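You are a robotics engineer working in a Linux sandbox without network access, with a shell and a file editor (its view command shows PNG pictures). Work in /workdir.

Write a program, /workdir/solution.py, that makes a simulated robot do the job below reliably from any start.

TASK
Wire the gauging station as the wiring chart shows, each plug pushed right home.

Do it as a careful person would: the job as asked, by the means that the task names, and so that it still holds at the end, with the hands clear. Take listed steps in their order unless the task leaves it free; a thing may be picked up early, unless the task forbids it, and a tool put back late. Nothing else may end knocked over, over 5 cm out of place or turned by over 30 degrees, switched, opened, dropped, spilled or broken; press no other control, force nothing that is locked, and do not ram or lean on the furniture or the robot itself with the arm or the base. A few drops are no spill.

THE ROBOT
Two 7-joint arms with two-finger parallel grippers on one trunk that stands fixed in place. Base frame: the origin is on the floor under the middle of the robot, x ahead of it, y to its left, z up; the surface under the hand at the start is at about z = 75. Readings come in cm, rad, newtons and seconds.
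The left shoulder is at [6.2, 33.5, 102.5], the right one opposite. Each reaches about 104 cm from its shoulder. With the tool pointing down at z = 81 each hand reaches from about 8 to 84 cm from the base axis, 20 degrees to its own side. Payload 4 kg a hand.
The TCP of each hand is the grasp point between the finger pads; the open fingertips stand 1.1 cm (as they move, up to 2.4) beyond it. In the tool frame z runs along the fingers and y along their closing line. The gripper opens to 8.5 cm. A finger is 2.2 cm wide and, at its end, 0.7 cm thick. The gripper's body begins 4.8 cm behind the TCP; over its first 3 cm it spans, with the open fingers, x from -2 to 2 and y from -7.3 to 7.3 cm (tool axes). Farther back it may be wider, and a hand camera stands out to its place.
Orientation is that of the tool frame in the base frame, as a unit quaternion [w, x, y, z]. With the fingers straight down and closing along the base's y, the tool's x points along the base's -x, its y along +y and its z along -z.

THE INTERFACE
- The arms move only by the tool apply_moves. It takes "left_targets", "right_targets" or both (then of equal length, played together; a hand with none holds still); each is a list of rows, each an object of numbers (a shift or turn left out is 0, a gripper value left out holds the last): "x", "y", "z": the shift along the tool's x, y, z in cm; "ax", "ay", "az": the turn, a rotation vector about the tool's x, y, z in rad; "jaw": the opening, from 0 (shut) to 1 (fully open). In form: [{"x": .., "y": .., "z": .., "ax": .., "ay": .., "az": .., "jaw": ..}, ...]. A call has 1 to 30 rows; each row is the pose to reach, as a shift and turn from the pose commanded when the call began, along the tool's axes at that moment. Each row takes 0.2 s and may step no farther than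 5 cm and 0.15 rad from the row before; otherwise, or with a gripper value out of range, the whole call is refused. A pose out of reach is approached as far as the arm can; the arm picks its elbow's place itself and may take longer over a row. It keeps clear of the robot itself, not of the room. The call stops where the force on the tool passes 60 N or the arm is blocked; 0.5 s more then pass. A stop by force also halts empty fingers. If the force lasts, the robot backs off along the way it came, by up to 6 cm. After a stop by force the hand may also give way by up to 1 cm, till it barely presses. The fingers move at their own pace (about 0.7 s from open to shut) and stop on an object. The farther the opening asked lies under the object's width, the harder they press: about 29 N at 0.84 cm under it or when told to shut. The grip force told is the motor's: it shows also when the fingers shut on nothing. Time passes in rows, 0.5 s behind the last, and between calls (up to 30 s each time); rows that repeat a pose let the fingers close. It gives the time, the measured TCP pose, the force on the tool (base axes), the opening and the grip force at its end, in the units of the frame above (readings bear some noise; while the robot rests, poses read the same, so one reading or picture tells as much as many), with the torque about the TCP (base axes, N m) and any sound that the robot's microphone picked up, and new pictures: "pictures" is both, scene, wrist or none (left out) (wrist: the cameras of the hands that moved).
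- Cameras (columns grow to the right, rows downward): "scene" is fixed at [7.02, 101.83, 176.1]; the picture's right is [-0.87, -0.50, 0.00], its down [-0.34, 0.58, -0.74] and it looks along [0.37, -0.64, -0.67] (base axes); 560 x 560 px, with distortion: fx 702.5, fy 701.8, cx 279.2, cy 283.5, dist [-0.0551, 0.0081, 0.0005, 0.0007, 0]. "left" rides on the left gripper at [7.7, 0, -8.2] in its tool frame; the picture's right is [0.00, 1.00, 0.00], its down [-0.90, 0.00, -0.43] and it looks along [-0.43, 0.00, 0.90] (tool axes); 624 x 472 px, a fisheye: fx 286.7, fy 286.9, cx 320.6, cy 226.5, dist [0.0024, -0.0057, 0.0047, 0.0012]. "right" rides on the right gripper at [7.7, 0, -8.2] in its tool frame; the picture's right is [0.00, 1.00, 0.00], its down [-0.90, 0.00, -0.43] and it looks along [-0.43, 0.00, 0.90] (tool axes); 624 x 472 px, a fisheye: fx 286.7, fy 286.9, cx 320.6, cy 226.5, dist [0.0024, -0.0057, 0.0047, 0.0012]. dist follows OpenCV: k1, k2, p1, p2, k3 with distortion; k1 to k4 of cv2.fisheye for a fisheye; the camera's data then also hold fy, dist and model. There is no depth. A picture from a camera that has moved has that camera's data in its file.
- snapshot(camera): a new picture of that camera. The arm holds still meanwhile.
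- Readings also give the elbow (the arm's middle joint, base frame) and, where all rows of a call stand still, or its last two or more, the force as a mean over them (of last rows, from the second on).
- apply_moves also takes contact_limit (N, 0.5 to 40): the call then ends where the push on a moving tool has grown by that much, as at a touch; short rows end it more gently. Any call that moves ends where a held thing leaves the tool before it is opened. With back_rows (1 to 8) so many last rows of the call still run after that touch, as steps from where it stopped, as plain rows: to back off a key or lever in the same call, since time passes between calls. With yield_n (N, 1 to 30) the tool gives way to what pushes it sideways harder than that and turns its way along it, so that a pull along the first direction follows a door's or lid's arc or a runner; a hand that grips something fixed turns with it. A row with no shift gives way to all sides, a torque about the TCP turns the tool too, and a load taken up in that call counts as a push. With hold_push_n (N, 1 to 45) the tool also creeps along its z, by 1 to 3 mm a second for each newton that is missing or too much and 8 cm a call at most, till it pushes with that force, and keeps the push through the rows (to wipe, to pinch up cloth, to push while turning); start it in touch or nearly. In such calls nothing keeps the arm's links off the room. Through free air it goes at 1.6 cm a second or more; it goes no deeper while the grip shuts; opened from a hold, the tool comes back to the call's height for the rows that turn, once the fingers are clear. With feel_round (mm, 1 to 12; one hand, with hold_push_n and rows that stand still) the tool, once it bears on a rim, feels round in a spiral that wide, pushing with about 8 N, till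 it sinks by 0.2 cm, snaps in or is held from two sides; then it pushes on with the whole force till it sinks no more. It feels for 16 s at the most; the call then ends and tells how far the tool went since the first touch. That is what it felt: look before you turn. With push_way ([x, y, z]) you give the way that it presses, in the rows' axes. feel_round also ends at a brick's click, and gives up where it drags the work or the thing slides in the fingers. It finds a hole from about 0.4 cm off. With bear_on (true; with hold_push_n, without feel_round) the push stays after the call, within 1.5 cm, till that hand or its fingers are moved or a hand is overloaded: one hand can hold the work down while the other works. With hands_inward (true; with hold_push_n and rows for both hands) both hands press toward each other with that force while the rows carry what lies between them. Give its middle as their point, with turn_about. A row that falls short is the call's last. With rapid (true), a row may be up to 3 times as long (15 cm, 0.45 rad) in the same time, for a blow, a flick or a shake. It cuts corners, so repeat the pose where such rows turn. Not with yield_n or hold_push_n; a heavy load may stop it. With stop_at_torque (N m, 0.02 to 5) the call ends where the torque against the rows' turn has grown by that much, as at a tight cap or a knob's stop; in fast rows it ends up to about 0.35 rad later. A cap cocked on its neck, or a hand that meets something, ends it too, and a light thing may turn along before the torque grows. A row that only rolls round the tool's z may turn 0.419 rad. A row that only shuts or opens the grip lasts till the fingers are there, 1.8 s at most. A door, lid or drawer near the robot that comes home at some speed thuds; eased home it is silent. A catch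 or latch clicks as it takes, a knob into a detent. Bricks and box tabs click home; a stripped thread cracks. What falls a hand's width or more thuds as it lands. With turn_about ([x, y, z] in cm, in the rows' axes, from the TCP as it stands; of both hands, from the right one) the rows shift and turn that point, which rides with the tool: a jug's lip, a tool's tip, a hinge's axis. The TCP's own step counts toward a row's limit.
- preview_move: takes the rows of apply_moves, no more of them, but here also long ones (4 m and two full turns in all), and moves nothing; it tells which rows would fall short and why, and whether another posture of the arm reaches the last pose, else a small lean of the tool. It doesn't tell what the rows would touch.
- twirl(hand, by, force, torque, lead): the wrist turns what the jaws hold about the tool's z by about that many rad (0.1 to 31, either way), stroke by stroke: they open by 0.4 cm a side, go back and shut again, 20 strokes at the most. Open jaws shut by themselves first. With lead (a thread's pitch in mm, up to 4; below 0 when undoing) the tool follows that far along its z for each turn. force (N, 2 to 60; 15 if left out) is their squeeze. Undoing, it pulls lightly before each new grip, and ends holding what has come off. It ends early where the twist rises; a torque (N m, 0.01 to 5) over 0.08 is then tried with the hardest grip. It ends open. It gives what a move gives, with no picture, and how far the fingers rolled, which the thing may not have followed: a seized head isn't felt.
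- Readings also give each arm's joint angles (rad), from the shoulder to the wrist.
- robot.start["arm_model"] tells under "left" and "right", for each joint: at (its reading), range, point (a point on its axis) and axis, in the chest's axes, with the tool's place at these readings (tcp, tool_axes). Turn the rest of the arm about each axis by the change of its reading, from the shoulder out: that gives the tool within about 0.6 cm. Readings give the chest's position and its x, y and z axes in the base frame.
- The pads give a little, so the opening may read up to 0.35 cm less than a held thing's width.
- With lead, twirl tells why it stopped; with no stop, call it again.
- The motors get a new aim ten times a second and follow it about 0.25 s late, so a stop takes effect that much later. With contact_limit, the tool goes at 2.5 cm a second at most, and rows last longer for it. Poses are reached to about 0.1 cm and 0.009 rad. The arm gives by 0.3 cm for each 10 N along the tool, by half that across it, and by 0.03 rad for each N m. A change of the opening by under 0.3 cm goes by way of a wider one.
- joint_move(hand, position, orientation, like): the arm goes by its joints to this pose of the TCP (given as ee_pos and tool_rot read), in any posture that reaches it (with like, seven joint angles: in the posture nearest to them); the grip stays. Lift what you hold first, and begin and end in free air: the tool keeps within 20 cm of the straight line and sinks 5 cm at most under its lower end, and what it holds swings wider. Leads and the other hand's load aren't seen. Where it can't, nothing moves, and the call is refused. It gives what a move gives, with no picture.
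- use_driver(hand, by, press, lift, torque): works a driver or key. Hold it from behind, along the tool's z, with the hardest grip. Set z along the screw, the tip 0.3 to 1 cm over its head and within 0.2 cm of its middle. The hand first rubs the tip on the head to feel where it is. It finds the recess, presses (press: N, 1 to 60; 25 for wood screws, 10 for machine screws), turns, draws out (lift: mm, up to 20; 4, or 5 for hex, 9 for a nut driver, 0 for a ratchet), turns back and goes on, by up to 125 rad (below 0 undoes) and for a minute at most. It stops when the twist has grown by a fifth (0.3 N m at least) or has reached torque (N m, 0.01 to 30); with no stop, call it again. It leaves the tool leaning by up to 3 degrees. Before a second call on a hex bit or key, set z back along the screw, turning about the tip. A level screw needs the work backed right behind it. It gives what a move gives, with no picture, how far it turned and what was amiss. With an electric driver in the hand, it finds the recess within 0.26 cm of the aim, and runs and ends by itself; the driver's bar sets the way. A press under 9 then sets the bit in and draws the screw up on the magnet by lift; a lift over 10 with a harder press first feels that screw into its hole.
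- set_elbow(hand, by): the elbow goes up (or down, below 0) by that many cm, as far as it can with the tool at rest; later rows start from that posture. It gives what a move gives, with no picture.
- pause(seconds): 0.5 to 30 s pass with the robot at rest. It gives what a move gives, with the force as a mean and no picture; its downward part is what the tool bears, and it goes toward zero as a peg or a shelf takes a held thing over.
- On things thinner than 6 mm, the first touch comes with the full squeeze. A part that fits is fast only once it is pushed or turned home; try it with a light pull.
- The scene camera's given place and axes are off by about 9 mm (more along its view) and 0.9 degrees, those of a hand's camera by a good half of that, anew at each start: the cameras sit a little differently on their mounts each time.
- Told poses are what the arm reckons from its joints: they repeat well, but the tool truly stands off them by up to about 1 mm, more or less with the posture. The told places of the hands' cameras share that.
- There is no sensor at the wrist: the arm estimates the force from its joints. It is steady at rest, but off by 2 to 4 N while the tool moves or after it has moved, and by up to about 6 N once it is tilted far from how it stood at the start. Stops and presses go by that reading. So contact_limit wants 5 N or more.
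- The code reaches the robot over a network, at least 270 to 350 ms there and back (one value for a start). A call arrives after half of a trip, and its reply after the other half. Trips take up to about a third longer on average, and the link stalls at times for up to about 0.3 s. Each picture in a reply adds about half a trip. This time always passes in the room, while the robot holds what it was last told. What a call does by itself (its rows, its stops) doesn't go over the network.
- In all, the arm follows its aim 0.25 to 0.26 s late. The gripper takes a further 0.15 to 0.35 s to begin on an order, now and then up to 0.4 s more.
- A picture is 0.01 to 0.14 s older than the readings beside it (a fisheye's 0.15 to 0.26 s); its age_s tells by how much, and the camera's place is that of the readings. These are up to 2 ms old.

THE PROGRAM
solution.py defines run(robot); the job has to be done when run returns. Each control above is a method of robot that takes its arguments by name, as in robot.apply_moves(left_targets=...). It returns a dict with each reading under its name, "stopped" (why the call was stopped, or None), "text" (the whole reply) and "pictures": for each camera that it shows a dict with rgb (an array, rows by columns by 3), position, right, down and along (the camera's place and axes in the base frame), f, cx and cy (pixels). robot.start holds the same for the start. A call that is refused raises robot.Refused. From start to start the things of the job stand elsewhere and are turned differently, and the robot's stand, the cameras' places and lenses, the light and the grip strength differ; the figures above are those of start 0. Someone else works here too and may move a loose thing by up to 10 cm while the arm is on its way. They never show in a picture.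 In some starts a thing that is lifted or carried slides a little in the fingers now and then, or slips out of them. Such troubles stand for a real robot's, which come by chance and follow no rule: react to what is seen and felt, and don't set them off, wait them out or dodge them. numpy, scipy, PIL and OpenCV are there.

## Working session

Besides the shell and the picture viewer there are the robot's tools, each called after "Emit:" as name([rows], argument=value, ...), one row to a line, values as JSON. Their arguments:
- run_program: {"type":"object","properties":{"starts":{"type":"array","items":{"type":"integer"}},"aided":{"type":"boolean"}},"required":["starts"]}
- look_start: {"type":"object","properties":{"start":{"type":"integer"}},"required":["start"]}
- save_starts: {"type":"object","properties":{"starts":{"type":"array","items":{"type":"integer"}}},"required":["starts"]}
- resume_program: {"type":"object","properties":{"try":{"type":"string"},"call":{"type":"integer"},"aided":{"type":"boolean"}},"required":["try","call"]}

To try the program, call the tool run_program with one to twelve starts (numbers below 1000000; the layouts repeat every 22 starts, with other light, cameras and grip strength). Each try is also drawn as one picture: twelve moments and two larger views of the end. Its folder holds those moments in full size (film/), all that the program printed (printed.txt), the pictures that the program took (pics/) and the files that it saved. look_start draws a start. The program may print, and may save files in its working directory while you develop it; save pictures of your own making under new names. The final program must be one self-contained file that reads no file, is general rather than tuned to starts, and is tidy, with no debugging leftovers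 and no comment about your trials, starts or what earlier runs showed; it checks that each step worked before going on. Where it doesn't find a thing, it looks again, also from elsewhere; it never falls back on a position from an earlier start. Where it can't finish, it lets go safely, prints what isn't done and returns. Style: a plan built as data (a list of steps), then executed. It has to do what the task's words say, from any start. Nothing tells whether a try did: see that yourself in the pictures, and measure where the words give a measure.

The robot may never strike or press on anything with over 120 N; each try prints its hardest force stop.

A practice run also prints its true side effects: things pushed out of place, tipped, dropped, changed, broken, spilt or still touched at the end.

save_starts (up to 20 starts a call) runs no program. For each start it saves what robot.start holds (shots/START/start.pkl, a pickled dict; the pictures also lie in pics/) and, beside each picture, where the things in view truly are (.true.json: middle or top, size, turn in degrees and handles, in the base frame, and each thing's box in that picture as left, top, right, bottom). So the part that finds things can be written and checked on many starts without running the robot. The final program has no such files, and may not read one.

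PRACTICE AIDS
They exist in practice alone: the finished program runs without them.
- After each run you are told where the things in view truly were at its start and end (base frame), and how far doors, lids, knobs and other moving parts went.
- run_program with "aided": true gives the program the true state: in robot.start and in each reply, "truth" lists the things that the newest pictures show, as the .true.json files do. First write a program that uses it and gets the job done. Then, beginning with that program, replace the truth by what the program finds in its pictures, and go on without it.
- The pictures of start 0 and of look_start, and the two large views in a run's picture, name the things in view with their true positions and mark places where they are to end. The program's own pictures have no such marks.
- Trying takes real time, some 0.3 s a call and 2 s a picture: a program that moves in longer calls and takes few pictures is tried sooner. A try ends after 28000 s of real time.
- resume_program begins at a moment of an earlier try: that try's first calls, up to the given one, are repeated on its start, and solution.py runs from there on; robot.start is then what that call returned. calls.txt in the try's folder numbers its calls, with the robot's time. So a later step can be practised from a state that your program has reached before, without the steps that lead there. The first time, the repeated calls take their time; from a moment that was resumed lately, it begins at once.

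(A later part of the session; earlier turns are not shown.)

Emit:
run_program(starts=[71,75,78,79,104,83,86,87,89,95,98,85])

```text
start 71: the program ran to its end; ended at 1126 s after 397 calls; force stops 0; side effects: none; picture: runs/020_start71/film.png
truly, at the start (base frame, cm): green lead middle [33.8, -0.1, 75.2]; green plug middle [36.3, 27.3, 75.7], turned 136.0 degrees; green plug middle [29.9, -27.2, 75.7], turned -15.0 degrees; white lead middle [34.0, -13.4, 75.2]; white plug middle [36.7, 14.1, 75.7], turned -74.0 degrees; white plug middle [31.1, -41.0, 75.7], turned -57.0 degrees; red lead middle [50.2, -1.7, 75.2]; red plug middle [45.2, 25.2, 75.7], turned -122.0 degrees; red plug middle [55.1, -28.6, 75.7], turned -22.0 degrees; blue lead middle [58.2, -15.9, 75.2]; blue plug middle [57.9, 11.6, 75.7], turned -103.0 degrees; blue plug middle [58.5, -43.3, 75.7], turned -67.0 degrees; black lead middle [48.5, -13.2, 75.2]; black plug middle [48.0, 13.9, 75.7], turned -103.0 degrees; black plug middle [48.2, -40.7, 75.7], turned -142.0 degrees; yellow lead middle [46.7, -7.3, 75.3]
truly, at the end (base frame, cm): green lead middle [45.6, 10.2, 76.7]; green plug middle [59.8, 17.6, 79.0], turned 105.0 degrees; green plug middle [59.7, 4.0, 79.0], turned 57.0 degrees; white lead middle [45.7, -19.6, 76.8]; white plug middle [60.0, -12.0, 79.0], turned -121.0 degrees; white plug middle [60.0, -26.0, 79.0], turned -90.0 degrees; red lead middle [49.1, 6.8, 77.2]; red plug middle [59.7, 25.1, 79.0], turned -87.0 degrees; red plug middle [59.7, 0.0, 79.1], turned 54.0 degrees; blue lead middle [49.8, 1.6, 77.0]; blue plug middle [59.7, 13.8, 79.0], turned 91.0 degrees; blue plug middle [59.8, -4.0, 79.0], turned -33.0 degrees;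 black lead middle [45.9, -27.3, 76.7]; black plug middle [60.0, -16.0, 79.0], turned -90.0 degrees; black plug middle [60.0, -37.0, 79.0], turned 136.0 degrees; yellow lead middle [48.3, 5.4, 76.8]
[50.  6. 91.] is out of the left arm's reach
the black plug for unit start lies among wired leads
Done: every plug is home.

start 75: the program ran to its end; ended at 930 s after 330 calls; force stops 0; side effects: none; picture: runs/020_start75/film.png
truly, at the start (base frame, cm): green lead middle [34.3, 7.4, 75.2]; green plug middle [34.7, 34.9, 75.7], turned -40.0 degrees; green plug middle [33.0, -20.0, 75.7], turned -22.0 degrees; white lead middle [35.5, -6.9, 75.2]; white plug middle [37.2, 20.8, 75.7], turned -111.0 degrees; white plug middle [33.8, -34.5, 75.7], turned -53.0 degrees; red lead middle [40.6, 3.2, 75.2]; red plug middle [38.1, 30.5, 75.7], turned -39.0 degrees; red plug middle [43.0, -24.2, 75.7], turned -43.0 degrees; blue lead middle [53.8, -23.2, 75.2]; blue plug middle [55.2, 4.2, 75.7], turned -44.0 degrees; blue plug middle [52.4, -50.7, 75.7], turned -73.0 degrees; black lead middle [49.0, 6.7, 75.3]; black plug middle [42.7, 33.6, 75.7], turned -61.0 degrees; black plug middle [55.5, -20.1, 75.7], turned -81.0 degrees; yellow lead middle [50.8, -6.5, 75.3]
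truly, at the end (base frame, cm): green lead middle [45.6, 10.0, 76.9]; green plug middle [59.8, 17.6, 79.0], turned 154.0 degrees; green plug middle [59.8, 4.0, 79.0], turned 72.0 degrees; white lead middle [45.7, -19.6, 76.8]; white plug middle [60.0, -12.0, 79.0], turned -112.0 degrees; white plug middle [60.0, -26.0, 79.0], turned 38.0 degrees; red lead middle [47.0, 10.5, 76.6]; red plug middle [59.8, 25.2, 79.0], turned -90.0 degrees; red plug middle [59.8, 0.0, 79.0], turned 57.0 degrees; blue lead middle [51.1, -1.6, 77.2]; blue plug middle [59.7, 13.8, 79.0], turned 91.0 degrees; blue plug middle [59.8, -4.0, 79.1], turned -46.0 degrees; black lead middle [46.0, -27.6, 76.7]; black plug middle [60.0, -16.0, 79.0], turned -89.0 degrees; black plug middle [60.0, -37.0, 79.0], turned 100.0 degrees; yellow lead middle [48.1, 4.3, 77.2]
Done: every plug is home.

start 78: the program ran to its end; ended at 1011 s after 351 calls; force stops 0; side effects: none; picture: runs/020_start78/film.png
truly, at the start (base frame, cm): green lead middle [35.3, 4.4, 75.2]; green plug middle [37.2, 31.8, 75.7], turned -43.0 degrees; green plug middle [33.4, -23.0, 75.7], turned -70.0 degrees; white lead middle [44.8, 4.6, 75.2]; white plug middle [43.5, 31.9, 75.7], turned -90.0 degrees; white plug middle [46.6, -22.9, 75.7], turned -141.0 degrees; red lead middle [41.1, 14.2, 75.7]; red plug middle [41.0, 41.5, 75.7], turned -3.0 degrees; red plug middle [45.9, -12.6, 76.0], turned -162.0 degrees; blue lead middle [51.8, -0.3, 75.2]; blue plug middle [51.9, 27.2, 75.7], turned -104.0 degrees; blue plug middle [51.7, -27.8, 75.7], turned -68.0 degrees; black lead middle [57.9, 25.5, 75.2]; black plug middle [62.2, 52.8, 75.7], turned -71.0 degrees; black plug middle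 [53.7, -1.9, 75.7], turned -108.0 degrees; yellow lead middle [61.2, 3.2, 75.2]
truly, at the end (base frame, cm): green lead middle [50.7, 24.3, 77.0]; green plug middle [64.7, 32.6, 79.1], turned 169.0 degrees; green plug middle [64.7, 19.0, 79.1], turned -79.0 degrees; white lead middle [50.8, -5.8, 76.8]; white plug middle [65.0, 3.0, 79.0], turned 156.0 degrees; white plug middle [65.0, -11.0, 79.0], turned 86.0 degrees; red lead middle [51.4, 27.4, 77.0]; red plug middle [64.7, 40.2, 79.1], turned -9.0 degrees; red plug middle [64.7, 15.0, 79.0], turned -91.0 degrees; blue lead middle [52.2, 15.3, 77.2]; blue plug middle [64.7, 28.8, 79.1], turned -91.0 degrees; blue plug middle [64.7, 11.0, 79.1], turned 51.0 degrees; black lead middle [51.7, -8.1, 76.9]; black plug middle [65.0, -1.0, 79.0], turned -86.0 degrees; black plug middle [65.0, -22.0, 79.0], turned 106.0 degrees; yellow lead middle [52.5, 20.1, 77.0]
Done: every plug is home.

start 79: the program ran to its end; ended at 1084 s after 388 calls; force stops 0; side effects: none; picture: runs/020_start79/film.png
truly, at the start (base frame, cm): green lead middle [43.0, 6.6, 75.2]; green plug middle [47.2, 33.8, 75.7], turned -48.0 degrees; green plug middle [38.7, -20.5, 75.7], turned -75.0 degrees; white lead middle [48.6, -11.0, 75.2]; white plug middle [47.8, 16.7, 75.7], turned -107.0 degrees; white plug middle [49.5, -38.6, 75.7], turned -41.0 degrees; red lead middle [62.2, 8.6, 75.3]; red plug middle [56.8, 35.5, 75.7], turned -159.0 degrees; red plug middle [67.7, -18.2, 75.7], turned 0.0 degrees; blue lead middle [61.8, -20.7, 75.3]; blue plug middle [67.5, 6.1, 75.7], turned -177.0 degrees; blue plug middle [56.3, -47.5, 75.7], turned -23.0 degrees; black lead middle [62.4, -5.1, 75.4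]; black plug middle [67.3, 22.2, 75.7], turned -8.0 degrees; black plug middle [57.5, -32.4, 75.7], turned 175.0 degrees; yellow lead middle [59.4, -12.6, 75.4]
truly, at the end (base frame, cm): green lead middle [55.8, 9.2, 76.8]; green plug middle [69.7, 17.6, 79.1], turned 169.0 degrees; green plug middle [69.8, 4.0, 79.0], turned 51.0 degrees; white lead middle [58.0, -25.1, 76.8]; white plug middle [70.0, -12.0, 79.0], turned -90.0 degrees; white plug middle [70.0, -26.0, 79.0], turned 112.0 degrees; red lead middle [60.0, 7.7, 76.9]; red plug middle [69.8, 25.2, 79.0], turned -89.0 degrees; red plug middle [69.8, 0.0, 79.0], turned -32.0 degrees; blue lead middle [59.0, 0.2, 76.9]; blue plug middle [69.8, 13.8, 79.0], turned 92.0 degrees; blue plug middle [69.8, -4.0, 79.0], turned 66.0 degrees; black lead middle [60.8, -20.4, 76.6]; black plug middle [70.0, -16.0, 79.0], turned -90.0 degrees; black plug middle [70.0, -37.0, 79.0], turned -91.0 degrees; yellow lead middle [57.6, 6.3, 76.9]
the white plug is not where it can be taken
Done: every plug is home.

start 104: the program ran to its end; ended at 1072 s after 391 calls; force stops 0; side effects: none; picture: runs/020_start104/film.png
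truly, at the start (base frame, cm): green lead middle [36.1, 19.3, 75.2]; green plug middle [39.6, 46.5, 75.7], turned -46.0 degrees; green plug middle [32.6, -8.0, 75.7], turned -74.0 degrees; white lead middle [36.7, -6.7, 75.2]; white plug middle [39.1, 20.9, 75.7], turned -113.0 degrees; white plug middle [34.5, -34.3, 75.7], turned -47.0 degrees; red lead middle [42.4, 10.9, 75.2]; red plug middle [43.2, 38.4, 75.7], turned -46.0 degrees; red plug middle [41.7, -16.5, 75.7], turned -49.0 degrees; blue lead middle [53.5, -3.7, 75.2]; blue plug middle [58.4, 23.4, 75.7], turned -106.0 degrees; blue plug middle [48.6, -30.7, 75.7], turned -99.0 degrees; black lead middle [46.5, 1.5, 75.2]; black plug middle [49.0, 29.1, 75.7], turned -68.0 degrees; black plug middle [43.9, -26.0, 75.7], turned -105.0 degrees; yellow lead middle [51.4, 4.6, 75.2]
truly, at the end (base frame, cm): green lead middle [45.8, 24.0, 76.9]; green plug middle [59.7, 32.6, 79.1], turned 161.0 degrees; green plug middle [59.7, 19.0, 79.1], turned -6.0 degrees; white lead middle [45.7, -4.7, 76.8]; white plug middle [60.0, 3.0, 79.0], turned 117.0 degrees; white plug middle [60.0, -11.0, 79.0], turned 89.0 degrees; red lead middle [46.8, 26.2, 76.8]; red plug middle [59.7, 40.2, 79.1], turned 166.0 degrees; red plug middle [59.7, 15.0, 79.1], turned 58.0 degrees; blue lead middle [53.0, 13.0, 76.7]; blue plug middle [59.7, 28.8, 79.1], turned -91.0 degrees; blue plug middle [59.8, 11.0, 79.1], turned -134.0 degrees; black lead middle [46.0, -12.3, 76.6]; black plug middle [60.0, -1.0, 79.0], turned -104.0 degrees; black plug middle [60.0, -22.0, 79.0], turned 122.0 degrees; yellow lead middle [47.0, 21.8, 76.4]
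the yellow plug is not where it can be taken
the yellow plug for unit 4 is not in sight
Done: every plug is home.

start 83: the program ran to its end; ended at 895 s after 318 calls; force stops 0; side effects: none; picture: runs/020_start83/film.png
truly, at the start (base frame, cm): green lead middle [42.6, 14.1, 75.3]; green plug middle [46.0, 41.3, 75.7], turned -165.0 degrees; green plug middle [39.2, -13.1, 75.7], turned -24.0 degrees; white lead middle [41.5, -6.6, 75.2]; white plug middle [36.3, 20.6, 75.7], turned -136.0 degrees; white plug middle [46.8, -33.7, 75.7], turned -17.0 degrees; red lead middle [48.9, 6.4, 75.2]; red plug middle [50.5, 33.8, 75.7], turned -83.0 degrees; red plug middle [47.4, -21.1, 75.7], turned -52.0 degrees; blue lead middle [53.9, -12.9, 75.3]; blue plug middle [48.3, 14.1, 75.8], turned -75.0 degrees; blue plug middle [59.0, -39.9, 75.7], turned 3.0 degrees; black lead middle [58.5, 10.8, 75.2]; black plug middle [61.8, 38.2, 75.7], turned -52.0 degrees; black plug middle [56.5, -16.6, 75.7], turned -39.0 degrees; yellow lead middle [55.1, 1.6, 75.3]
truly, at the end (base frame, cm): green lead middle [50.5, 20.0, 77.3]; green plug middle [64.7, 27.6, 79.1], turned -88.0 degrees; green plug middle [64.8, 14.0, 79.1], turned 21.0 degrees; white lead middle [50.8, -10.8, 76.8]; white plug middle [65.0, -2.0, 79.0], turned -105.0 degrees; white plug middle [65.0, -16.0, 79.0], turned 106.0 degrees; red lead middle [52.2, 19.3, 77.1]; red plug middle [64.8, 35.2, 79.0], turned -91.0 degrees; red plug middle [64.8, 10.0, 79.0], turned 64.0 degrees; blue lead middle [50.9, 16.2, 76.8]; blue plug middle [64.7, 23.8, 79.0], turned -176.0 degrees; blue plug middle [64.8, 6.0, 79.0], turned 83.0 degrees; black lead middle [51.8, -13.0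, 76.9]; black plug middle [65.0, -6.0, 79.0], turned 44.0 degrees; black plug middle [65.0, -27.0, 79.0], turned 127.0 degrees; yellow lead middle [52.1, 17.1, 76.7]
truly, parts that move: brown mailer right inner wall turns from 90 (shut) to 0 (open) degrees: -0 at the start, -0 to -0 on the way, -0 at the end
Done: every plug is home.

start 86: the program ran to its end; ended at 1054 s after 386 calls; force stops 0; side effects: none; picture: runs/020_start86/film.png
truly, at the start (base frame, cm): green lead middle [35.8, -4.5, 75.2]; green plug middle [37.0, 23.0, 75.7], turned -42.0 degrees; green plug middle [34.7, -31.9, 75.7], turned -69.0 degrees; white lead middle [52.7, -12.1, 75.2]; white plug middle [52.2, 15.6, 75.7], turned -109.0 degrees; white plug middle [53.2, -39.8, 75.7], turned -41.0 degrees; red lead middle [44.1, 10.0, 75.2]; red plug middle [40.9, 37.2, 75.7], turned -38.0 degrees; red plug middle [47.2, -17.3, 75.7], turned -41.0 degrees; blue lead middle [62.5, -2.9, 75.2]; blue plug middle [61.0, 24.5, 75.7], turned -100.0 degrees; blue plug middle [64.0, -30.3, 75.7], turned -65.0 degrees; black lead middle [57.6, 19.4, 75.2]; black plug middle [61.7, 46.8, 75.7], turned -69.0 degrees; black plug middle [54.8, -8.1, 75.7], turned -150.0 degrees; yellow lead middle [64.5, -12.1, 75.2]
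truly, at the end (base frame, cm): green lead middle [50.7, 19.1, 76.9]; green plug middle [64.7, 27.6, 79.1], turned 168.0 degrees; green plug middle [64.7, 14.0, 79.1], turned 54.0 degrees; white lead middle [50.7, -9.7, 76.8]; white plug middle [65.0, -2.0, 79.0], turned -114.0 degrees; white plug middle [65.0, -16.0, 79.0], turned 86.0 degrees; red lead middle [51.6, 21.3, 76.7]; red plug middle [64.7, 35.2, 79.1], turned -90.0 degrees; red plug middle [64.7, 10.0, 79.0], turned 83.0 degrees; blue lead middle [51.9, 12.6, 76.6]; blue plug middle [64.7, 23.8, 79.0], turned 90.0 degrees; blue plug middle [64.7, 6.1, 79.0], turned 57.0 degrees; black lead middle [50.9, -17.4, 76.8]; black plug middle [65.0, -6.0, 79.0], turned -90.0 degrees; black plug middle [65.0, -27.0, 79.0], turned 117.0 degrees; yellow lead middle [58.9, 16.2, 77.4]
Done: every plug is home.

start 87: the program ran to its end; ended at 962 s after 333 calls; force stops 0; side effects: none; picture: runs/020_start87/film.png
truly, at the start (base frame, cm): green lead middle [30.1, -8.6, 75.2]; green plug middle [29.0, 18.8, 75.7], turned -37.0 degrees; green plug middle [31.1, -36.1, 75.7], turned -64.0 degrees; white lead middle [35.1, -17.9, 75.2]; white plug middle [37.7, 9.7, 75.7], turned -114.0 degrees; white plug middle [32.7, -45.5, 75.7], turned -47.0 degrees; red lead middle [39.7, 4.0, 75.2]; red plug middle [36.8, 31.4, 75.7], turned -38.0 degrees; red plug middle [42.5, -23.3, 75.7], turned -42.0 degrees; blue lead middle [43.7, -5.4, 75.2]; blue plug middle [43.2, 22.1, 75.7], turned -102.0 degrees; blue plug middle [44.2, -32.9, 75.7], turned -66.0 degrees; black lead middle [54.5, 7.2, 75.2]; black plug middle [52.7, 34.6, 75.7], turned -99.0 degrees; black plug middle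 [56.7, -20.1, 75.7], turned -29.0 degrees; yellow lead middle [51.7, -18.9, 75.3]
truly, at the end (base frame, cm): green lead middle [45.6, 10.3, 76.8]; green plug middle [59.8, 17.6, 79.0], turned 79.0 degrees; green plug middle [59.8, 4.0, 79.0], turned -94.0 degrees; white lead middle [45.7, -19.6, 76.7]; white plug middle [60.0, -12.0, 79.0], turned -87.0 degrees; white plug middle [60.0, -26.0, 79.0], turned 109.0 degrees; red lead middle [46.5, 11.8, 76.7]; red plug middle [59.8, 25.2, 79.0], turned -90.0 degrees; red plug middle [59.8, 0.0, 79.0], turned 107.0 degrees; blue lead middle [46.7, 1.1, 77.1]; blue plug middle [59.8, 13.8, 79.0], turned -90.0 degrees; blue plug middle [59.8, -4.0, 79.0], turned -93.0 degrees; black lead middle [46.0, -27.7, 76.7]; black plug middle [60.0, -16.0, 79.0], turned -90.0 degrees; black plug middle [60.0, -37.0, 79.0], turned -106.0 degrees; yellow lead middle [47.4, 6.3, 76.7]
Done: every plug is home.

start 89: the program ran to its end; ended at 1085 s after 359 calls; force stops 0; side effects: none; picture: runs/020_start89/film.png
truly, at the start (base frame, cm): green lead middle [35.8, -8.1, 75.2]; green plug middle [32.5, 19.1, 75.7], turned -32.0 degrees; green plug middle [39.1, -35.4, 75.7], turned -59.0 degrees; white lead middle [42.5, -3.5, 75.2]; white plug middle [41.8, 24.2, 75.7], turned -110.0 degrees; white plug middle [43.3, -31.1, 75.7], turned -36.0 degrees; red lead middle [44.2, 5.1, 75.2]; red plug middle [43.9, 32.6, 75.7], turned -56.0 degrees; red plug middle [44.5, -22.3, 75.7], turned -46.0 degrees; blue lead middle [50.1, -8.8, 75.2]; blue plug middle [50.8, 18.6, 75.7], turned -55.0 degrees; blue plug middle [49.3, -36.3, 75.7], turned -68.0 degrees; black lead middle [52.0, 8.9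, 75.2]; black plug middle [49.6, 36.5, 75.7], turned -57.0 degrees; black plug middle [54.3, -18.7, 75.7], turned -95.0 degrees; yellow lead middle [57.6, -11.3, 75.2]
truly, at the end (base frame, cm): green lead middle [50.8, 13.6, 76.8]; green plug middle [64.7, 22.6, 79.0], turned -167.0 degrees; green plug middle [64.7, 9.0, 79.0], turned 40.0 degrees; white lead middle [51.1, -17.4, 76.9]; white plug middle [65.0, -7.0, 79.1], turned -147.0 degrees; white plug middle [65.0, -21.0, 79.0], turned -93.0 degrees; red lead middle [52.9, 13.7, 76.9]; red plug middle [64.8, 30.2, 79.0], turned -90.0 degrees; red plug middle [64.7, 5.0, 79.1], turned 46.0 degrees; blue lead middle [52.1, 9.6, 77.5]; blue plug middle [64.7, 18.8, 79.0], turned 40.0 degrees; blue plug middle [64.8, 1.0, 79.0], turned 102.0 degrees; black lead middle [57.0, -16.0, 77.0]; black plug middle [65.0, -11.0, 79.0], turned -89.0 degrees; black plug middle [65.0, -32.0, 79.0], turned 111.0 degrees; yellow lead middle [53.9, 10.1, 77.5]
the blue plug is not where it can be taken
the blue plug for probe D is not in sight
Done: every plug is home.

start 95: the program ran to its end; ended at 1089 s after 403 calls; force stops 0; side effects: none; picture: runs/020_start95/film.png
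truly, at the start (base frame, cm): green lead middle [35.7, -0.5, 75.2]; green plug middle [32.2, 26.8, 75.7], turned -6.0 degrees; green plug middle [39.3, -27.7, 75.7], turned -34.0 degrees; white lead middle [43.8, -1.7, 75.3]; white plug middle [41.9, 25.3, 75.7], turned -3.0 degrees; white plug middle [44.5, -28.8, 75.7], turned -88.0 degrees; red lead middle [43.1, 10.3, 75.3]; red plug middle [49.6, 37.0, 75.7], turned -57.0 degrees; red plug middle [36.4, -16.4, 75.8], turned -107.0 degrees; blue lead middle [61.3, 10.8, 75.2]; blue plug middle [59.5, 38.2, 75.7], turned 20.0 degrees; blue plug middle [63.1, -16.7, 75.7], turned 47.0 degrees; black lead middle [55.0, 12.2, 75.3]; black plug middle [55.2, 39.9, 75.7], turned -24.0 degrees; black plug middle [56.9, -15.4, 75.7], turned -80.0 degrees; yellow lead middle [55.7, 3.1, 75.2]
truly, at the end (base frame, cm): green lead middle [50.6, 19.6, 77.4]; green plug middle [64.7, 27.6, 79.1], turned 163.0 degrees; green plug middle [64.7, 14.0, 79.1], turned 53.0 degrees; white lead middle [52.3, -14.3, 76.9]; white plug middle [65.0, -2.0, 79.0], turned 91.0 degrees; white plug middle [65.0, -16.0, 79.0], turned 90.0 degrees; red lead middle [53.8, 17.1, 78.6]; red plug middle [64.7, 35.1, 79.0], turned -85.0 degrees; red plug middle [64.7, 10.0, 79.1], turned 41.0 degrees; blue lead middle [53.2, 15.0, 77.6]; blue plug middle [64.7, 23.9, 79.0], turned -93.0 degrees; blue plug middle [64.7, 6.0, 79.0], turned 0.0 degrees; black lead middle [56.8, -10.3, 77.8]; black plug middle [65.0, -6.0, 79.0], turned -79.0 degrees; black plug middle [65.0, -27.0, 79.0], turned 157.0 degrees; yellow lead middle [53.7, 12.9, 76.5]
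Done: every plug is home.

start 98: the program ran to its end; ended at 1024 s after 356 calls; force stops 0; side effects: none; picture: runs/020_start98/film.png
truly, at the start (base frame, cm): green lead middle [31.2, -9.6, 75.2]; green plug middle [33.1, 17.8, 75.7], turned -43.0 degrees; green plug middle [29.2, -37.0, 75.7], turned -70.0 degrees; white lead middle [42.1, -13.7, 75.2]; white plug middle [39.3, 13.8, 75.7], turned -103.0 degrees; white plug middle [45.0, -41.3, 75.7], turned -36.0 degrees; red lead middle [38.1, 0.9, 75.2]; red plug middle [37.0, 28.3, 75.7], turned -42.0 degrees; red plug middle [39.3, -26.6, 75.7], turned -45.0 degrees; blue lead middle [53.7, -15.9, 75.3]; blue plug middle [58.6, 11.2, 75.8], turned -104.0 degrees; blue plug middle [49.6, -43.1, 75.7], turned 167.0 degrees; black lead middle [47.6, 5.3, 75.2]; black plug middle [47.2, 33.0, 75.7], turned -61.0 degrees; black plug middle [48.0, -22.4, 75.7], turned -98.0 degrees; yellow lead middle [57.5, -8.9, 75.2]
truly, at the end (base frame, cm): green lead middle [45.9, 13.2, 76.8]; green plug middle [59.7, 22.6, 79.1], turned 152.0 degrees; green plug middle [59.7, 9.0, 79.1], turned -32.0 degrees; white lead middle [45.7, -15.0, 76.7]; white plug middle [60.0, -7.0, 79.0], turned -90.0 degrees; white plug middle [60.0, -21.0, 79.0], turned -98.0 degrees; red lead middle [46.8, 16.0, 76.6]; red plug middle [59.7, 30.2, 79.0], turned -91.0 degrees; red plug middle [59.8, 5.0, 79.0], turned -61.0 degrees; blue lead middle [48.5, 5.6, 77.7]; blue plug middle [59.8, 18.8, 79.0], turned 90.0 degrees; blue plug middle [59.8, 1.0, 79.0], turned -43.0 degrees; black lead middle [49.3, -23.6, 76.8]; black plug middle [60.0, -32.0, 79.0], turned 94.0 degrees; black plug middle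 [60.0, -11.0, 79.0], turned -144.0 degrees; yellow lead middle [53.2, 7.9, 76.3]
Done: every plug is home.

start 85: the program ran to its end; ended at 967 s after 338 calls; force stops 0; side effects: none; picture: runs/020_start85/film.png
truly, at the start (base frame, cm): green lead middle [35.3, 11.1, 75.2]; green plug middle [35.5, 38.6, 75.7], turned -176.0 degrees; green plug middle [35.0, -16.4, 75.7], turned -8.0 degrees; white lead middle [39.7, -1.6, 75.3]; white plug middle [32.9, 25.3, 75.8], turned -71.0 degrees; white plug middle [44.6, -28.8, 75.7], turned -168.0 degrees; red lead middle [44.0, 11.2, 75.2]; red plug middle [42.6, 38.6, 75.7], turned -41.0 degrees; red plug middle [45.5, -16.3, 75.7], turned -45.0 degrees; blue lead middle [49.3, -10.2, 75.2]; blue plug middle [51.2, 17.2, 75.7], turned -107.0 degrees; blue plug middle [47.4, -37.6, 75.7], turned -71.0 degrees; black lead middle [52.6, 12.4, 75.2]; black plug middle [52.6, 40.1, 75.7], turned -62.0 degrees; black plug middle [52.6, -15.3, 75.7], turned -99.0 degrees; yellow lead middle [62.6, -2.7, 75.2]
truly, at the end (base frame, cm): green lead middle [51.9, 15.6, 77.1]; green plug middle [64.7, 27.5, 79.0], turned -109.0 degrees; green plug middle [64.7, 14.0, 79.1], turned 43.0 degrees; white lead middle [50.7, -9.5, 76.7]; white plug middle [65.0, -2.0, 79.0], turned 94.0 degrees; white plug middle [65.0, -16.0, 79.0], turned -91.0 degrees; red lead middle [51.6, 22.9, 76.8]; red plug middle [64.7, 35.2, 79.0], turned -132.0 degrees; red plug middle [64.8, 10.0, 79.0], turned 66.0 degrees; blue lead middle [53.1, 18.4, 77.0]; blue plug middle [64.8, 23.8, 79.0], turned 91.0 degrees; blue plug middle [64.7, 6.1, 79.0], turned 73.0 degrees; black lead middle [51.0, -17.4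, 76.6]; black plug middle [65.0, -6.0, 79.0], turned -9.0 degrees; black plug middle [65.0, -27.0, 79.0], turned -144.0 degrees; yellow lead middle [58.3, 13.6, 76.5]
Done: every plug is home.
```

```bash
cd /workdir && ls && cat final.sh && cat build.sh && wc -l src/* && ls runs | tail -15
```

```text
__pycache__
build.sh
dev
final.sh
pics
runs
shots
solution.py
src
start0
tmp
cat src/[a-g]_*.py | grep -v -E '^\s*(note\(|keep\(job\))' > solution.py
cd /workdir; cat src/[a-g]_*.py > tmp/lib.py; cat tmp/lib.py dev/wrap.py > solution.py; python -m pyflakes solution.py 2>/dev/null; python -c "import ast;ast.parse(open('solution.py').read())"
   59 src/a_head.py
  231 src/b_arm.py
   65 src/c_view.py
  141 src/d_station.py
  168 src/e_plugs.py
   72 src/f_chart.py
  594 src/g_job.py
 1330 total
019_start88
019_start90
019_start94
020_start104
020_start71
020_start75
020_start78
020_start79
020_start83
020_start85
020_start86
020_start87
020_start89
020_start95
020_start98
```

```bash
cd /workdir && sh final.sh && wc solution.py && sed -n 1,520p solution.py
```

```text
 1314  7813 65619 solution.py
"""Wires the gauging station as its chart shows.

The hand cameras measure the row of sockets, read the chart and find the loose plugs. Lead by lead, each plug
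is taken up, carried to its socket and pushed in till it snaps. A last look checks that every plug is right home.
Lengths are in cm, angles in rad, forces in N; places are in the robot's base frame.
"""
from collections import namedtuple
from contextlib import suppress
from itertools import product

import cv2
import numpy as np
from scipy import ndimage, optimize
from scipy.cluster import hierarchy
from scipy.spatial.transform import Rotation

TABLE = 75.0
UP = np.array([0.0, 0.0, 1.0])
SOCKET_HEIGHT = 4.0
PLUG_LEVEL = TABLE + 0.7
SAFE = TABLE + 16.0
TILT = 0.2
CAMERA = np.array([7.7, 0.0, -8.2])
SHORT = "fell short"


class Trouble(Exception):
    """A step did not work out."""


class Stuck(Trouble):
    """A step did not work out, and the same step will not do better."""


def unit(v):
    return np.asarray(v, float) / np.linalg.norm(v)


def turn(rotvec):
    return cv2.Rodrigues(np.asarray(rotvec, float))[0]


def rotvec(matrix):
    return Rotation.from_matrix(matrix).as_rotvec()


def wrap(angle):
    return (angle + np.pi) % (2 * np.pi) - np.pi


def ahead(heading):
    return np.array([np.cos(heading), np.sin(heading), 0.0])


def attitude(heading, tilt=0.0, roll=0.0):
    """Tool axes: fingers down, camera behind, fingertips swung ahead by tilt and left by roll."""
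    return turn([0, 0, heading]) @ turn([roll, 0, 0]) @ turn([0, -tilt, 0]) @ np.diag([-1.0, 1, -1])


# ---------------------------------------------------------------- arms

class Chain:
    """Kinematics of one arm."""

    def __init__(self, start, hand):
        model = start["arm_model"][hand]
        chest, origin = np.array(start["chest axes"]).T, np.array(start["chest position"])
        self.rest, self.limit = np.array(model["at"]), np.array(model["range"])
        self.points = np.array(model["point"]) @ chest.T + origin
        self.axes = np.array([unit(chest @ axis) for axis in model["axis"]])
        self.tcp = chest @ model["tcp"] + origin
        self.tool = Rotation.from_matrix(chest @ np.array(model["tool_axes"]).T).as_matrix()

    def forward(self, q):
        """TCP, tool axes, and each joint's point and axis."""
        rot, shift, points, axes = np.eye(3), np.zeros(3), [], []
        for point, axis, angle in zip(self.points, self.axes, np.asarray(q) - self.rest):
            points.append(rot @ point + shift)
            axes.append(rot @ axis)
            rot = rot @ turn(axis * angle)
            shift = points[-1] - rot @ point
        return rot @ self.tcp + shift, rot @ self.tool, np.array(points), np.array(axes)

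    @staticmethod
    def lean(points):
        """How far the elbow is swung to the left about the line from shoulder to wrist."""
        line = unit(points[5] - points[1])
        left = unit([-line[1], line[0], 0.0])
        elbow = points[3] - points[1]
        return np.arctan2(elbow @ left, elbow @ np.cross(line, left))

    def inverse(self, pos, rot, seed, lean):
        """Joint angles near seed for a pose and an elbow lean, or None."""
        q = np.array(seed, float)
        for _ in range(40):
            tcp, tool, points, axes = self.forward(q)
            now = self.lean(points)
            error = np.r_[(pos - tcp) / 30, rotvec(rot @ tool.T), lean - now]
            if np.abs(error).max() < 2e-3:
                return wrap(q)
            jac = np.vstack([np.cross(axes, tcp - points).T / 30, axes.T, np.zeros(7)])
            for i in range(4):
                moved = points.copy()
                moved[i + 1:] += 1e-4 * np.cross(axes[i], points[i + 1:] - points[i])
                jac[6, i] = (self.lean(moved) - now) / 1e-4
            step = np.linalg.solve(jac.T @ jac + 1e-4 * np.eye(7), jac.T @ error)
            q += step * min(1.0, 0.4 / np.abs(step).max())
        return None


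class Arm:
    """One arm with its gripper and camera.

    It works with the wrist turned over, which puts the stops of the last joint behind the hand,
    and with the elbow leaning left, away from the wall at the bench's right end.
    It keeps to a span of y where it cannot meet the other arm at its home.
    """
    TURN_OVER = {"left": (-0.75, 0.25, -0.9, 1.5, 0.35), "right": (1.05, 0.25, 0.9, 1.5, -0.35)}
    HOME = {"left": (42.0, 54.0, 108.0), "right": (42.0, -35.0, 108.0)}
    SPAN = {"left": (-17.0, 70.0), "right": (-64.0, 30.0)}
    JOINT_ROOM = np.array([0.15, 0.15, 0.15, 0.05, 0.12, 0.15, 0.2])

    def __init__(self, robot, hand):
        self.robot, self.hand = robot, hand
        self.chain = Chain(robot.start, hand)
        self.mount = np.zeros(6)
        *upper, twist = self.TURN_OVER[hand]
        self.seed = np.r_[upper, twist - np.sign(twist) * np.pi, -1.2, 0.0]
        self.read(robot.start)
        self.aim = self.pos, self.rot
        self.held = None

    def read(self, reply):
        w, x, y, z = reply[self.hand + "_tool_rot"]
        self.rot = Rotation.from_quat([x, y, z, w]).as_matrix()
        self.pos = np.array(reply[self.hand + "_ee_pos"], float)
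        self.force = np.array(reply[self.hand + "_wrist_force"], float)
        self.width = reply[self.hand + "_gripper_width"]
        self.joints = np.array(reply[self.hand + "_joint angles"], float)
        self.text = reply["text"]

    def look(self):
        return View(self.robot.snapshot(camera=self.hand)["pictures"][self.hand], self.mount)

    def posture(self, pos, rot, then=None):
        """Joint angles for a pose, from which the hand can go straight on to a second place; or None."""
        if not self.SPAN[self.hand][0] < pos[1] < self.SPAN[self.hand][1]:
            return None
        for lean in (0.3, 0.5, 0.75, 1.0, 0.1, -0.2):
            q = self.solve(pos, rot, lean)
            if q is not None and (then is None or self.solve(then, rot, lean) is not None):
                return q
        return None

    def solve(self, pos, rot, lean):
        """Joint angles that keep the joints off their stops and the elbow off the mast and the wall, or None."""
        chain = self.chain
        wrist = pos - rot[:, 2] * np.linalg.norm(chain.tcp - chain.points[5])
        if np.linalg.norm(wrist - chain.points[1]) > 72.0 or (q := chain.inverse(pos, rot, self.seed, lean)) is None:
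            return None
        if q[5] > 0:
            q[4:] = wrap(q[4] + np.pi), -q[5], wrap(q[6] + np.pi)
        room = np.minimum(q - chain.limit[:, 0], chain.limit[:, 1] - q)
        elbow = chain.forward(q)[2][3]
        usual = q[4] * self.seed[4] > 0 and q[1] > 0 and q[5] < -0.3
        free = np.hypot(elbow[0] + 5, elbow[1]) > 18 and (lean > 0.2 or elbow[1] > -40)
        return q if usual and free and (room > self.JOINT_ROOM).all() else None

    def reaches(self, pos, rot):
        """Whether the hand can come down to a pose from the safe height."""
        return self.posture(np.r_[pos[:2], SAFE], rot, pos) is not None

    def to_joints(self, q, pose=None):
        """Goes to joint angles; False where the robot knows no way there."""
        pos, rot = pose or self.chain.forward(q)[:2]
        x, y, z, w = Rotation.from_matrix(rot).as_quat().tolist()
        try:
            reply = self.robot.joint_move(hand=self.hand, position=pos.tolist(),
                                          orientation=[w, x, y, z], like=np.asarray(q).tolist())
        except self.robot.Refused:
            return False
        self.read(reply)
        self.aim = (self.pos, self.rot) if reply["stopped"] else (pos, rot)
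        if reply["stopped"] or np.linalg.norm(self.pos - pos) > 1.5:
            raise Trouble(f"the {self.hand} arm was stopped: {reply['stopped']}")
        return True

    def turn_wrist_over(self):
        *upper, twist = self.TURN_OVER[self.hand]
        for q in (np.r_[upper, twist, 0.5, np.clip(self.joints[6], -2.8, 2.8)], np.r_[self.seed[:5], -0.5, 0.0]):
            if not self.to_joints(q):
                raise Trouble(f"the {self.hand} wrist could not be turned over")

    def rows(self, path, jaw=None):
        """Rows for apply_moves through a list of poses."""
        pos, rot = self.aim
        rows = [dict(zip(("x", "y", "z", "ax", "ay", "az"),
                         np.r_[rot.T @ (p - pos), rotvec(rot.T @ r)].tolist())) for p, r in path]
        return [dict(row, jaw=jaw / 8.5) for row in rows] if jaw is not None else rows

    def follow(self, waypoints, jaw=None, stride=4.0, rest=0, **options):
        """Moves in straight lines through (place, axes) pairs; returns why it stopped early, or None."""
        path, (pos, rot) = [], self.aim
        for goal, goal_rot in waypoints:
            spin = rotvec(rot.T @ goal_rot)
            n = int(np.ceil(max(np.linalg.norm(goal - pos) / stride, np.linalg.norm(spin) / 0.13, 1)))
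            path += [(pos + (goal - pos) * i / n, rot @ turn(spin * i / n)) for i in range(1, n + 1)]
            pos, rot = path[-1]
        path += path[-1:] * rest
        while path:
            n = next((i for i, (_, r) in enumerate(path[:30])
                      if np.linalg.norm(rotvec(self.aim[1].T @ r)) > 2.0), 30)
            part, path = path[:n], path[n:]
            try:
                reply = self.robot.apply_moves(**{self.hand + "_targets": self.rows(part, jaw)}, **options)
            except self.robot.Refused as refusal:
                raise Trouble(f"a move was refused: {refusal}") from refusal
            self.read(reply)
            self.aim = part[-1]
            short = (np.linalg.norm(self.pos - self.aim[0]) > 2.0
                     or np.linalg.norm(rotvec(self.rot.T @ self.aim[1])) > 0.08 or "short" in self.text)
            if reply["stopped"] or short or "hold_push_n" in options:
                self.aim = self.pos, self.rot
                return reply["stopped"] or (SHORT if short else None)
        return None

    def move(self, pos=None, rot=None, **options):
        pos = self.aim[0] if pos is None else np.asarray(pos, float)
        return self.follow([(pos, self.aim[1] if rot is None else rot)], **options)

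    def needed_posture(self, pos, rot, then):
        if (q := self.posture(pos, rot, then)) is None:
            raise Trouble(f"{pos.round()} is out of the {self.hand} arm's reach")
        return q

    def travel(self, pos, rot, then=None):
        """Goes through free air by the joints, in pieces that stay near the straight line."""
        goal = self.needed_posture(pos, rot, then)
        for _ in range(3):
            straight = (self.pos + pos) / 2
            tcp, tool, _, _ = self.chain.forward((self.joints + goal) / 2)
            if np.linalg.norm(tcp - straight) < 5.0 and tcp[2] > min(self.pos[2], pos[2]) - 1.0:
                break
            middle = self.posture(straight, tool)
            if middle is None or not self.to_joints(middle):
                break
        if not self.to_joints(goal, (pos, rot)) and self.move(pos, rot):
            raise Trouble(f"the {self.hand} arm finds no way to {pos.round()}")

    def check_hold(self):
        if not 1.2 < self.width < 1.6:
            raise Trouble(f"the {self.held.colour} plug slipped out of the fingers")

    def haul(self, waypoints):
        """Moves a held plug slowly and gives up where its lead begins to pull; tells whether it got there."""
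        stop = self.follow(waypoints, stride=2.5, contact_limit=9)
        self.check_hold()
        if stop and stop != SHORT:
            raise Stuck(f"the {self.held.colour} lead is caught")
        return not stop

    def carry(self, pos, rot, then):
        """Hauls a held plug to a pose, and takes up a better posture where the joints run short."""
        goal = self.needed_posture(pos, rot, then)
        for _ in range(4):
            halfway = (self.pos + pos) / 2, self.chain.forward((self.joints + goal) / 2)[1]
            if self.haul([halfway, (pos, rot)]) or (easier := self.posture(self.pos, self.rot)) is None:
                break
            self.to_joints(easier)
        self.travel(pos, rot, then)
        self.check_hold()

    def go_above(self, pos, rot):
        """Goes to the safe height over a pose."""
        self.rise()
        self.travel(np.r_[pos[:2], SAFE], rot, pos)

    def rise(self, height=SAFE):
        """Goes straight up to where the hand is clear of the station and the leads."""
        if self.pos[2] < height - 1.0:
            self.move(np.r_[self.aim[0][:2], height])

    def go_home(self):
        home = np.array(self.HOME[self.hand])
        if np.linalg.norm(self.pos - home) > 2.0:
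            self.rise()
            self.travel(home, attitude(0.0, 0.3))


# ---------------------------------------------------------------- pictures

class View:
    """A hand camera's picture; mount is the camera's shift and turn from its told pose."""

    def __init__(self, picture, mount):
        self.rgb, self.mount = picture["rgb"].astype(np.float32), mount
        self.told_pos = np.array(picture["position"], float)
        self.told_axes = np.array([picture["right"], picture["down"], picture["along"]], float)
        self.focal = np.array([picture["f"], picture["fy"]])
        self.centre = np.array([picture["cx"], picture["cy"]])
        self.lens = np.r_[picture["dist"][::-1], 1.0]

    @property
    def pos(self):
        return self.told_pos + self.told_axes.T @ self.mount[:3]

    @property
    def axes(self):
        return turn(self.mount[3:]).T @ self.told_axes

    def project(self, points):
        local = (np.asarray(points, float) - self.pos) @ self.axes.T
        radius = np.hypot(local[..., 0], local[..., 1]) + 1e-9
        angle = np.arctan2(radius, local[..., 2])
        bent = angle * np.polyval(self.lens, angle * angle)
        return self.centre + self.focal * local[..., :2] * (bent / radius)[..., None]

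    def locate(self, pixels, height):
        """The points at a given height that pixels show."""
        flat = (pixels - self.centre) / self.focal
        angle = bent = np.linalg.norm(flat, axis=-1, keepdims=True) + 1e-9
        for _ in range(3):
            angle = bent / np.polyval(self.lens, angle * angle)
        rays = np.concatenate([flat / bent * np.sin(angle), np.cos(angle)], axis=-1) @ self.axes
        return self.pos + rays * (height - self.pos[2]) / rays[..., 2:]

    def sample(self, points):
        """Colours at a two-dimensional array of points."""
        return cv2.remap(self.rgb, self.project(points).astype(np.float32), None, cv2.INTER_LINEAR)


def grid(origin, first, a, second, b):
    """The points origin + a[i] * first + b[j] * second."""
    return origin + a[:, None, None] * np.asarray(first) + b[None, :, None] * np.asarray(second)


def peaks(score, size, floor):
    """Indices of the local maxima over floor, best first."""
    found = np.argwhere((score == ndimage.maximum_filter(score, size)) & (score > floor))
    return sorted(map(tuple, found), key=lambda index: -score[index])


def vertex(values):
    """Where the parabola through three neighbouring values peaks, in steps from the middle one."""
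    before, middle, after = values
    return (before - after) / (2 * (before - 2 * middle + after) - 1e-9)


def camera_pose(place, heading, tilt, roll=0.0):
    """The hand's pose that puts its camera at a place."""
    rot = attitude(heading, tilt, roll)
    return place - rot @ CAMERA, rot


# ---------------------------------------------------------------- the station

def ring_pattern(hole, panel, step, blur):
    """A socket from the front: dark hole, light ring, dark rim, then the panel's shade."""
    ticks = np.arange(-round(1.1 / step), round(1.1 / step) + 1) * step
    radius = np.hypot(*np.meshgrid(ticks, ticks))
    shade = np.select([radius < hole, radius < 0.78, radius < 0.88], [0.05, 1.0, 0.1], panel)
    return cv2.GaussianBlur(shade.astype(np.float32), (0, 0), blur / step)


def find_row(views):
    """The two ends of the row of sockets, left one first, from distant views; or None."""
    xs, ys = np.arange(40.0, 90.0, 0.2), np.arange(70.0, -70.0, -0.1)
    pattern, spots = ring_pattern(0.28, 0.2, 0.1, 0.15), []
    for view in views:
        strips = (view.sample(grid([x, 0, TABLE + SOCKET_HEIGHT], UP, np.arange(-11, 12) * 0.1, [0, 1, 0], ys))
                  for x in xs)
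        score = np.array([cv2.matchTemplate(s.mean(2), pattern, cv2.TM_CCOEFF_NORMED)[0] for s in strips])
        spots += [(xs[i], ys[j + 11], score[i, j]) for i, j in peaks(score, (25, 25), 0.8)[:12]]
    best, best_score = None, 0.0
    places, scores = np.array(spots).reshape(-1, 3)[:, :2], np.array(spots).reshape(-1, 3)[:, 2]
    for a in places:
        for b in places:
            if a[1] - b[1] < 30.0:
                continue
            along = unit(b - a)
            near = np.abs((places - a) @ [along[1], -along[0]]) < 1.2
            if near.sum() >= 5 and scores[near].sum() > best_score:
                best, best_score = places[near], scores[near].sum()
    if best is None:
        return None
    line = np.polyfit(best[:, 1], best[:, 0], 1)
    return [np.array([np.polyval(line, y), y, TABLE + SOCKET_HEIGHT]) for y in (best[:, 1].max(), best[:, 1].min())]


def find_rings(view, ends):
    """The pixels of the sockets that a close view shows in the row between ends."""
    step, left = 0.05, unit(ends[0] - ends[1])
    us, vs = np.arange(-15.0, np.linalg.norm(ends[0] - ends[1]) + 15.0, step), np.arange(-3.0, 3.0, step)
    points = grid(ends[1], UP, vs, left, us)
    image = view.sample(points)
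    grey = image.mean(2)
    score = np.max([cv2.matchTemplate(grey, ring_pattern(hole, panel, step, 0.08), cv2.TM_CCOEFF_NORMED)
                    for hole in (0.24, 0.38) for panel in (0.15, 0.6, 0.95)], axis=0)
    margin, rings = (len(vs) - len(score)) // 2, []
    for i, j in peaks(score, (len(vs) * 2, 61), 0.8):
        if not (0 < i < score.shape[0] - 1 and 0 < j < score.shape[1] - 1):
            continue
        point = points[i + margin, j + margin]
        if np.linalg.norm(point - view.pos) > 36.0 or abs(unit(point - view.pos) @ left) > 0.75:
            continue
        if grey[i:i + 2 * margin, j:j + 2 * margin].min() > 0:
            point = point + (vertex(score[i - 1:i + 2, j]) * UP + vertex(score[i, j - 1:j + 2]) * left) * step
            rings.append(view.project(point))
    return rings


def adjust(mounts, start, misfit):
    """Fits the cameras' mounts, in place, and further unknowns; returns the latter."""
    def errors(x):
        for mount, values in zip(mounts, x[:12].reshape(2, 6)):
            mount[:] = values
        return np.r_[misfit(x[12:]), x[:12] / np.tile(np.repeat([0.6, 0.01], 3), 2)]

    fit = optimize.least_squares(errors, np.r_[np.ravel(mounts), np.ravel(start)], loss="soft_l1", x_scale="jac")
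    errors(fit.x)
    return fit.x[12:]


def measure_sockets(views, ends, mounts):
    """All sockets that the close views agree on, from left to right. Corrects the mounts on the way."""
    height = TABLE + SOCKET_HEIGHT
    rings = {view: np.array(pixels) for view in views if len(pixels := find_rings(view, ends)) > 1}
    if len(rings) < 4:
        return []

    def located():
        return np.vstack([view.locate(pixels, height) for view, pixels in rings.items()])

    def off_line(line):
        x, y, _ = located().T
        return (x - np.polyval(line, y)) / 0.3

    def off_picture(places):
        places, errors = places.reshape(-1, 3), []
        for (view, pixels), shown in zip(rings.items(), np.split(numbers, breaks)):
            errors.append(view.project(places[shown]) - pixels)
        return np.r_[np.vstack(errors).ravel(), (places[:, 2] - height) / 0.2]

    adjust(mounts, [0.0, ends[0][0]], off_line)
    breaks = np.cumsum([len(pixels) for pixels in rings.values()])[:-1]
    for _ in range(3):
        points = located()
        numbers = hierarchy.fclusterdata(points, 2.2, "distance", method="average") - 1
        guesses = [np.median(points[numbers == k], axis=0) for k in range(numbers.max() + 1)]
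        places = adjust(mounts, guesses, off_picture).reshape(-1, 3)
    good = np.linalg.norm(located() - places[numbers], axis=1) < 0.4
    return sorted((place for k, place in enumerate(places) if good[numbers == k].sum() >= 2), key=lambda p: -p[1])


class Station:
    """The row of sockets. Places before it are told as along (to the right), out (from the panels) and up."""

    def __init__(self, first, last, sockets=None):
        self.sockets = sockets or {}
        self.seated = {}
        self.origin = np.r_[first[:2], TABLE]
        self.length = np.linalg.norm((last - first)[:2])
        self.right = unit((last - first) * [1, 1, 0])
        self.into = np.cross(UP, self.right)
        self.heading = np.arctan2(self.into[1], self.into[0])

    def place(self, along, out, up=0.0):
        return self.origin + along * self.right - out * self.into + up * UP

    def coordinates(self, points):
        offset = np.asarray(points) - self.origin
        return offset @ self.right, -offset @ self.into, offset[..., 2]

    def seat(self, name):
        """The middle of a plug that is right home in a socket."""
        return self.sockets[name] - 1.7 * self.into

    def beside(self, along):
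        """Whether a place along the row lies beyond the instruments."""
        return (along < -3.2) | (along > self.length + 4.0)

    def on_bench(self, points):
        along, out, _ = self.coordinates(points)
        return ((out > np.where(self.beside(along), -6.0, 0.3)) & (out < 37.0)
                & (along > -34.0) & (along < self.length + 25.0))

    def blocks(self, points):
        """Whether any of the points lies in or right at an instrument or a seated plug."""
        along, out, up = self.coordinates(points)
        solid = ~self.beside(along) & (((out < 0.3) & (up < 7.4)) | ((out < -1.6) & (up < 18.0)))
        for name in self.seated:
            solid |= (np.abs(along - self.coordinates(self.sockets[name])[0]) < 1.2) & (out < 5.5) & (up < 5.2)
        return solid.any()


# ---------------------------------------------------------------- leads on the bench

# Logarithm of each colour's red, green and blue over those of the bench top.
TINTS = {"red": (0.1, -0.75, -0.7), "yellow": (0.3, 0.15, -1.05), "green": (-0.8, -0.1, -0.5),
         "blue": (-1.1, -0.55, 0.15), "white": (0.16, 0.19, 0.24), "black": (-1.1, -1.1, -1.0)}
GAUDY = ("red", "yellow", "green", "blue")
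Plug = namedtuple("Plug", "colour pos heading score")


def tint_of(image, seen):
    """The logarithm of a picture over its plain background; 0 where nothing is seen."""
    if not seen.any():
        return image * 0
    filled = np.where(seen[..., None], image, np.median(image[seen], axis=0))
    rough = cv2.resize(cv2.medianBlur(filled[::4, ::4].astype(np.uint8), 17), image.shape[1::-1]) + 3.0
    odd = np.abs(np.log((cv2.GaussianBlur(filled, (0, 0), 1.5) + 3) / rough)).max(-1) > 0.13
    plain = (seen & ~ndimage.binary_dilation(odd, iterations=3))[..., None].astype(np.float32).repeat(3, -1)
    total, weight = (cv2.GaussianBlur(layer, (0, 0), 14) for layer in ((image + 3) * plain, plain))
    return np.log((image + 3) * (weight + 0.01) / (total + 0.01 * rough)).astype(np.float32) * seen[..., None]


def colour_shares(tint):
    """For each colour, how fully (0 to 1) the pixels of a tint picture show it."""
    light = tint.mean(-1)
    hue = tint - light[..., None]
```

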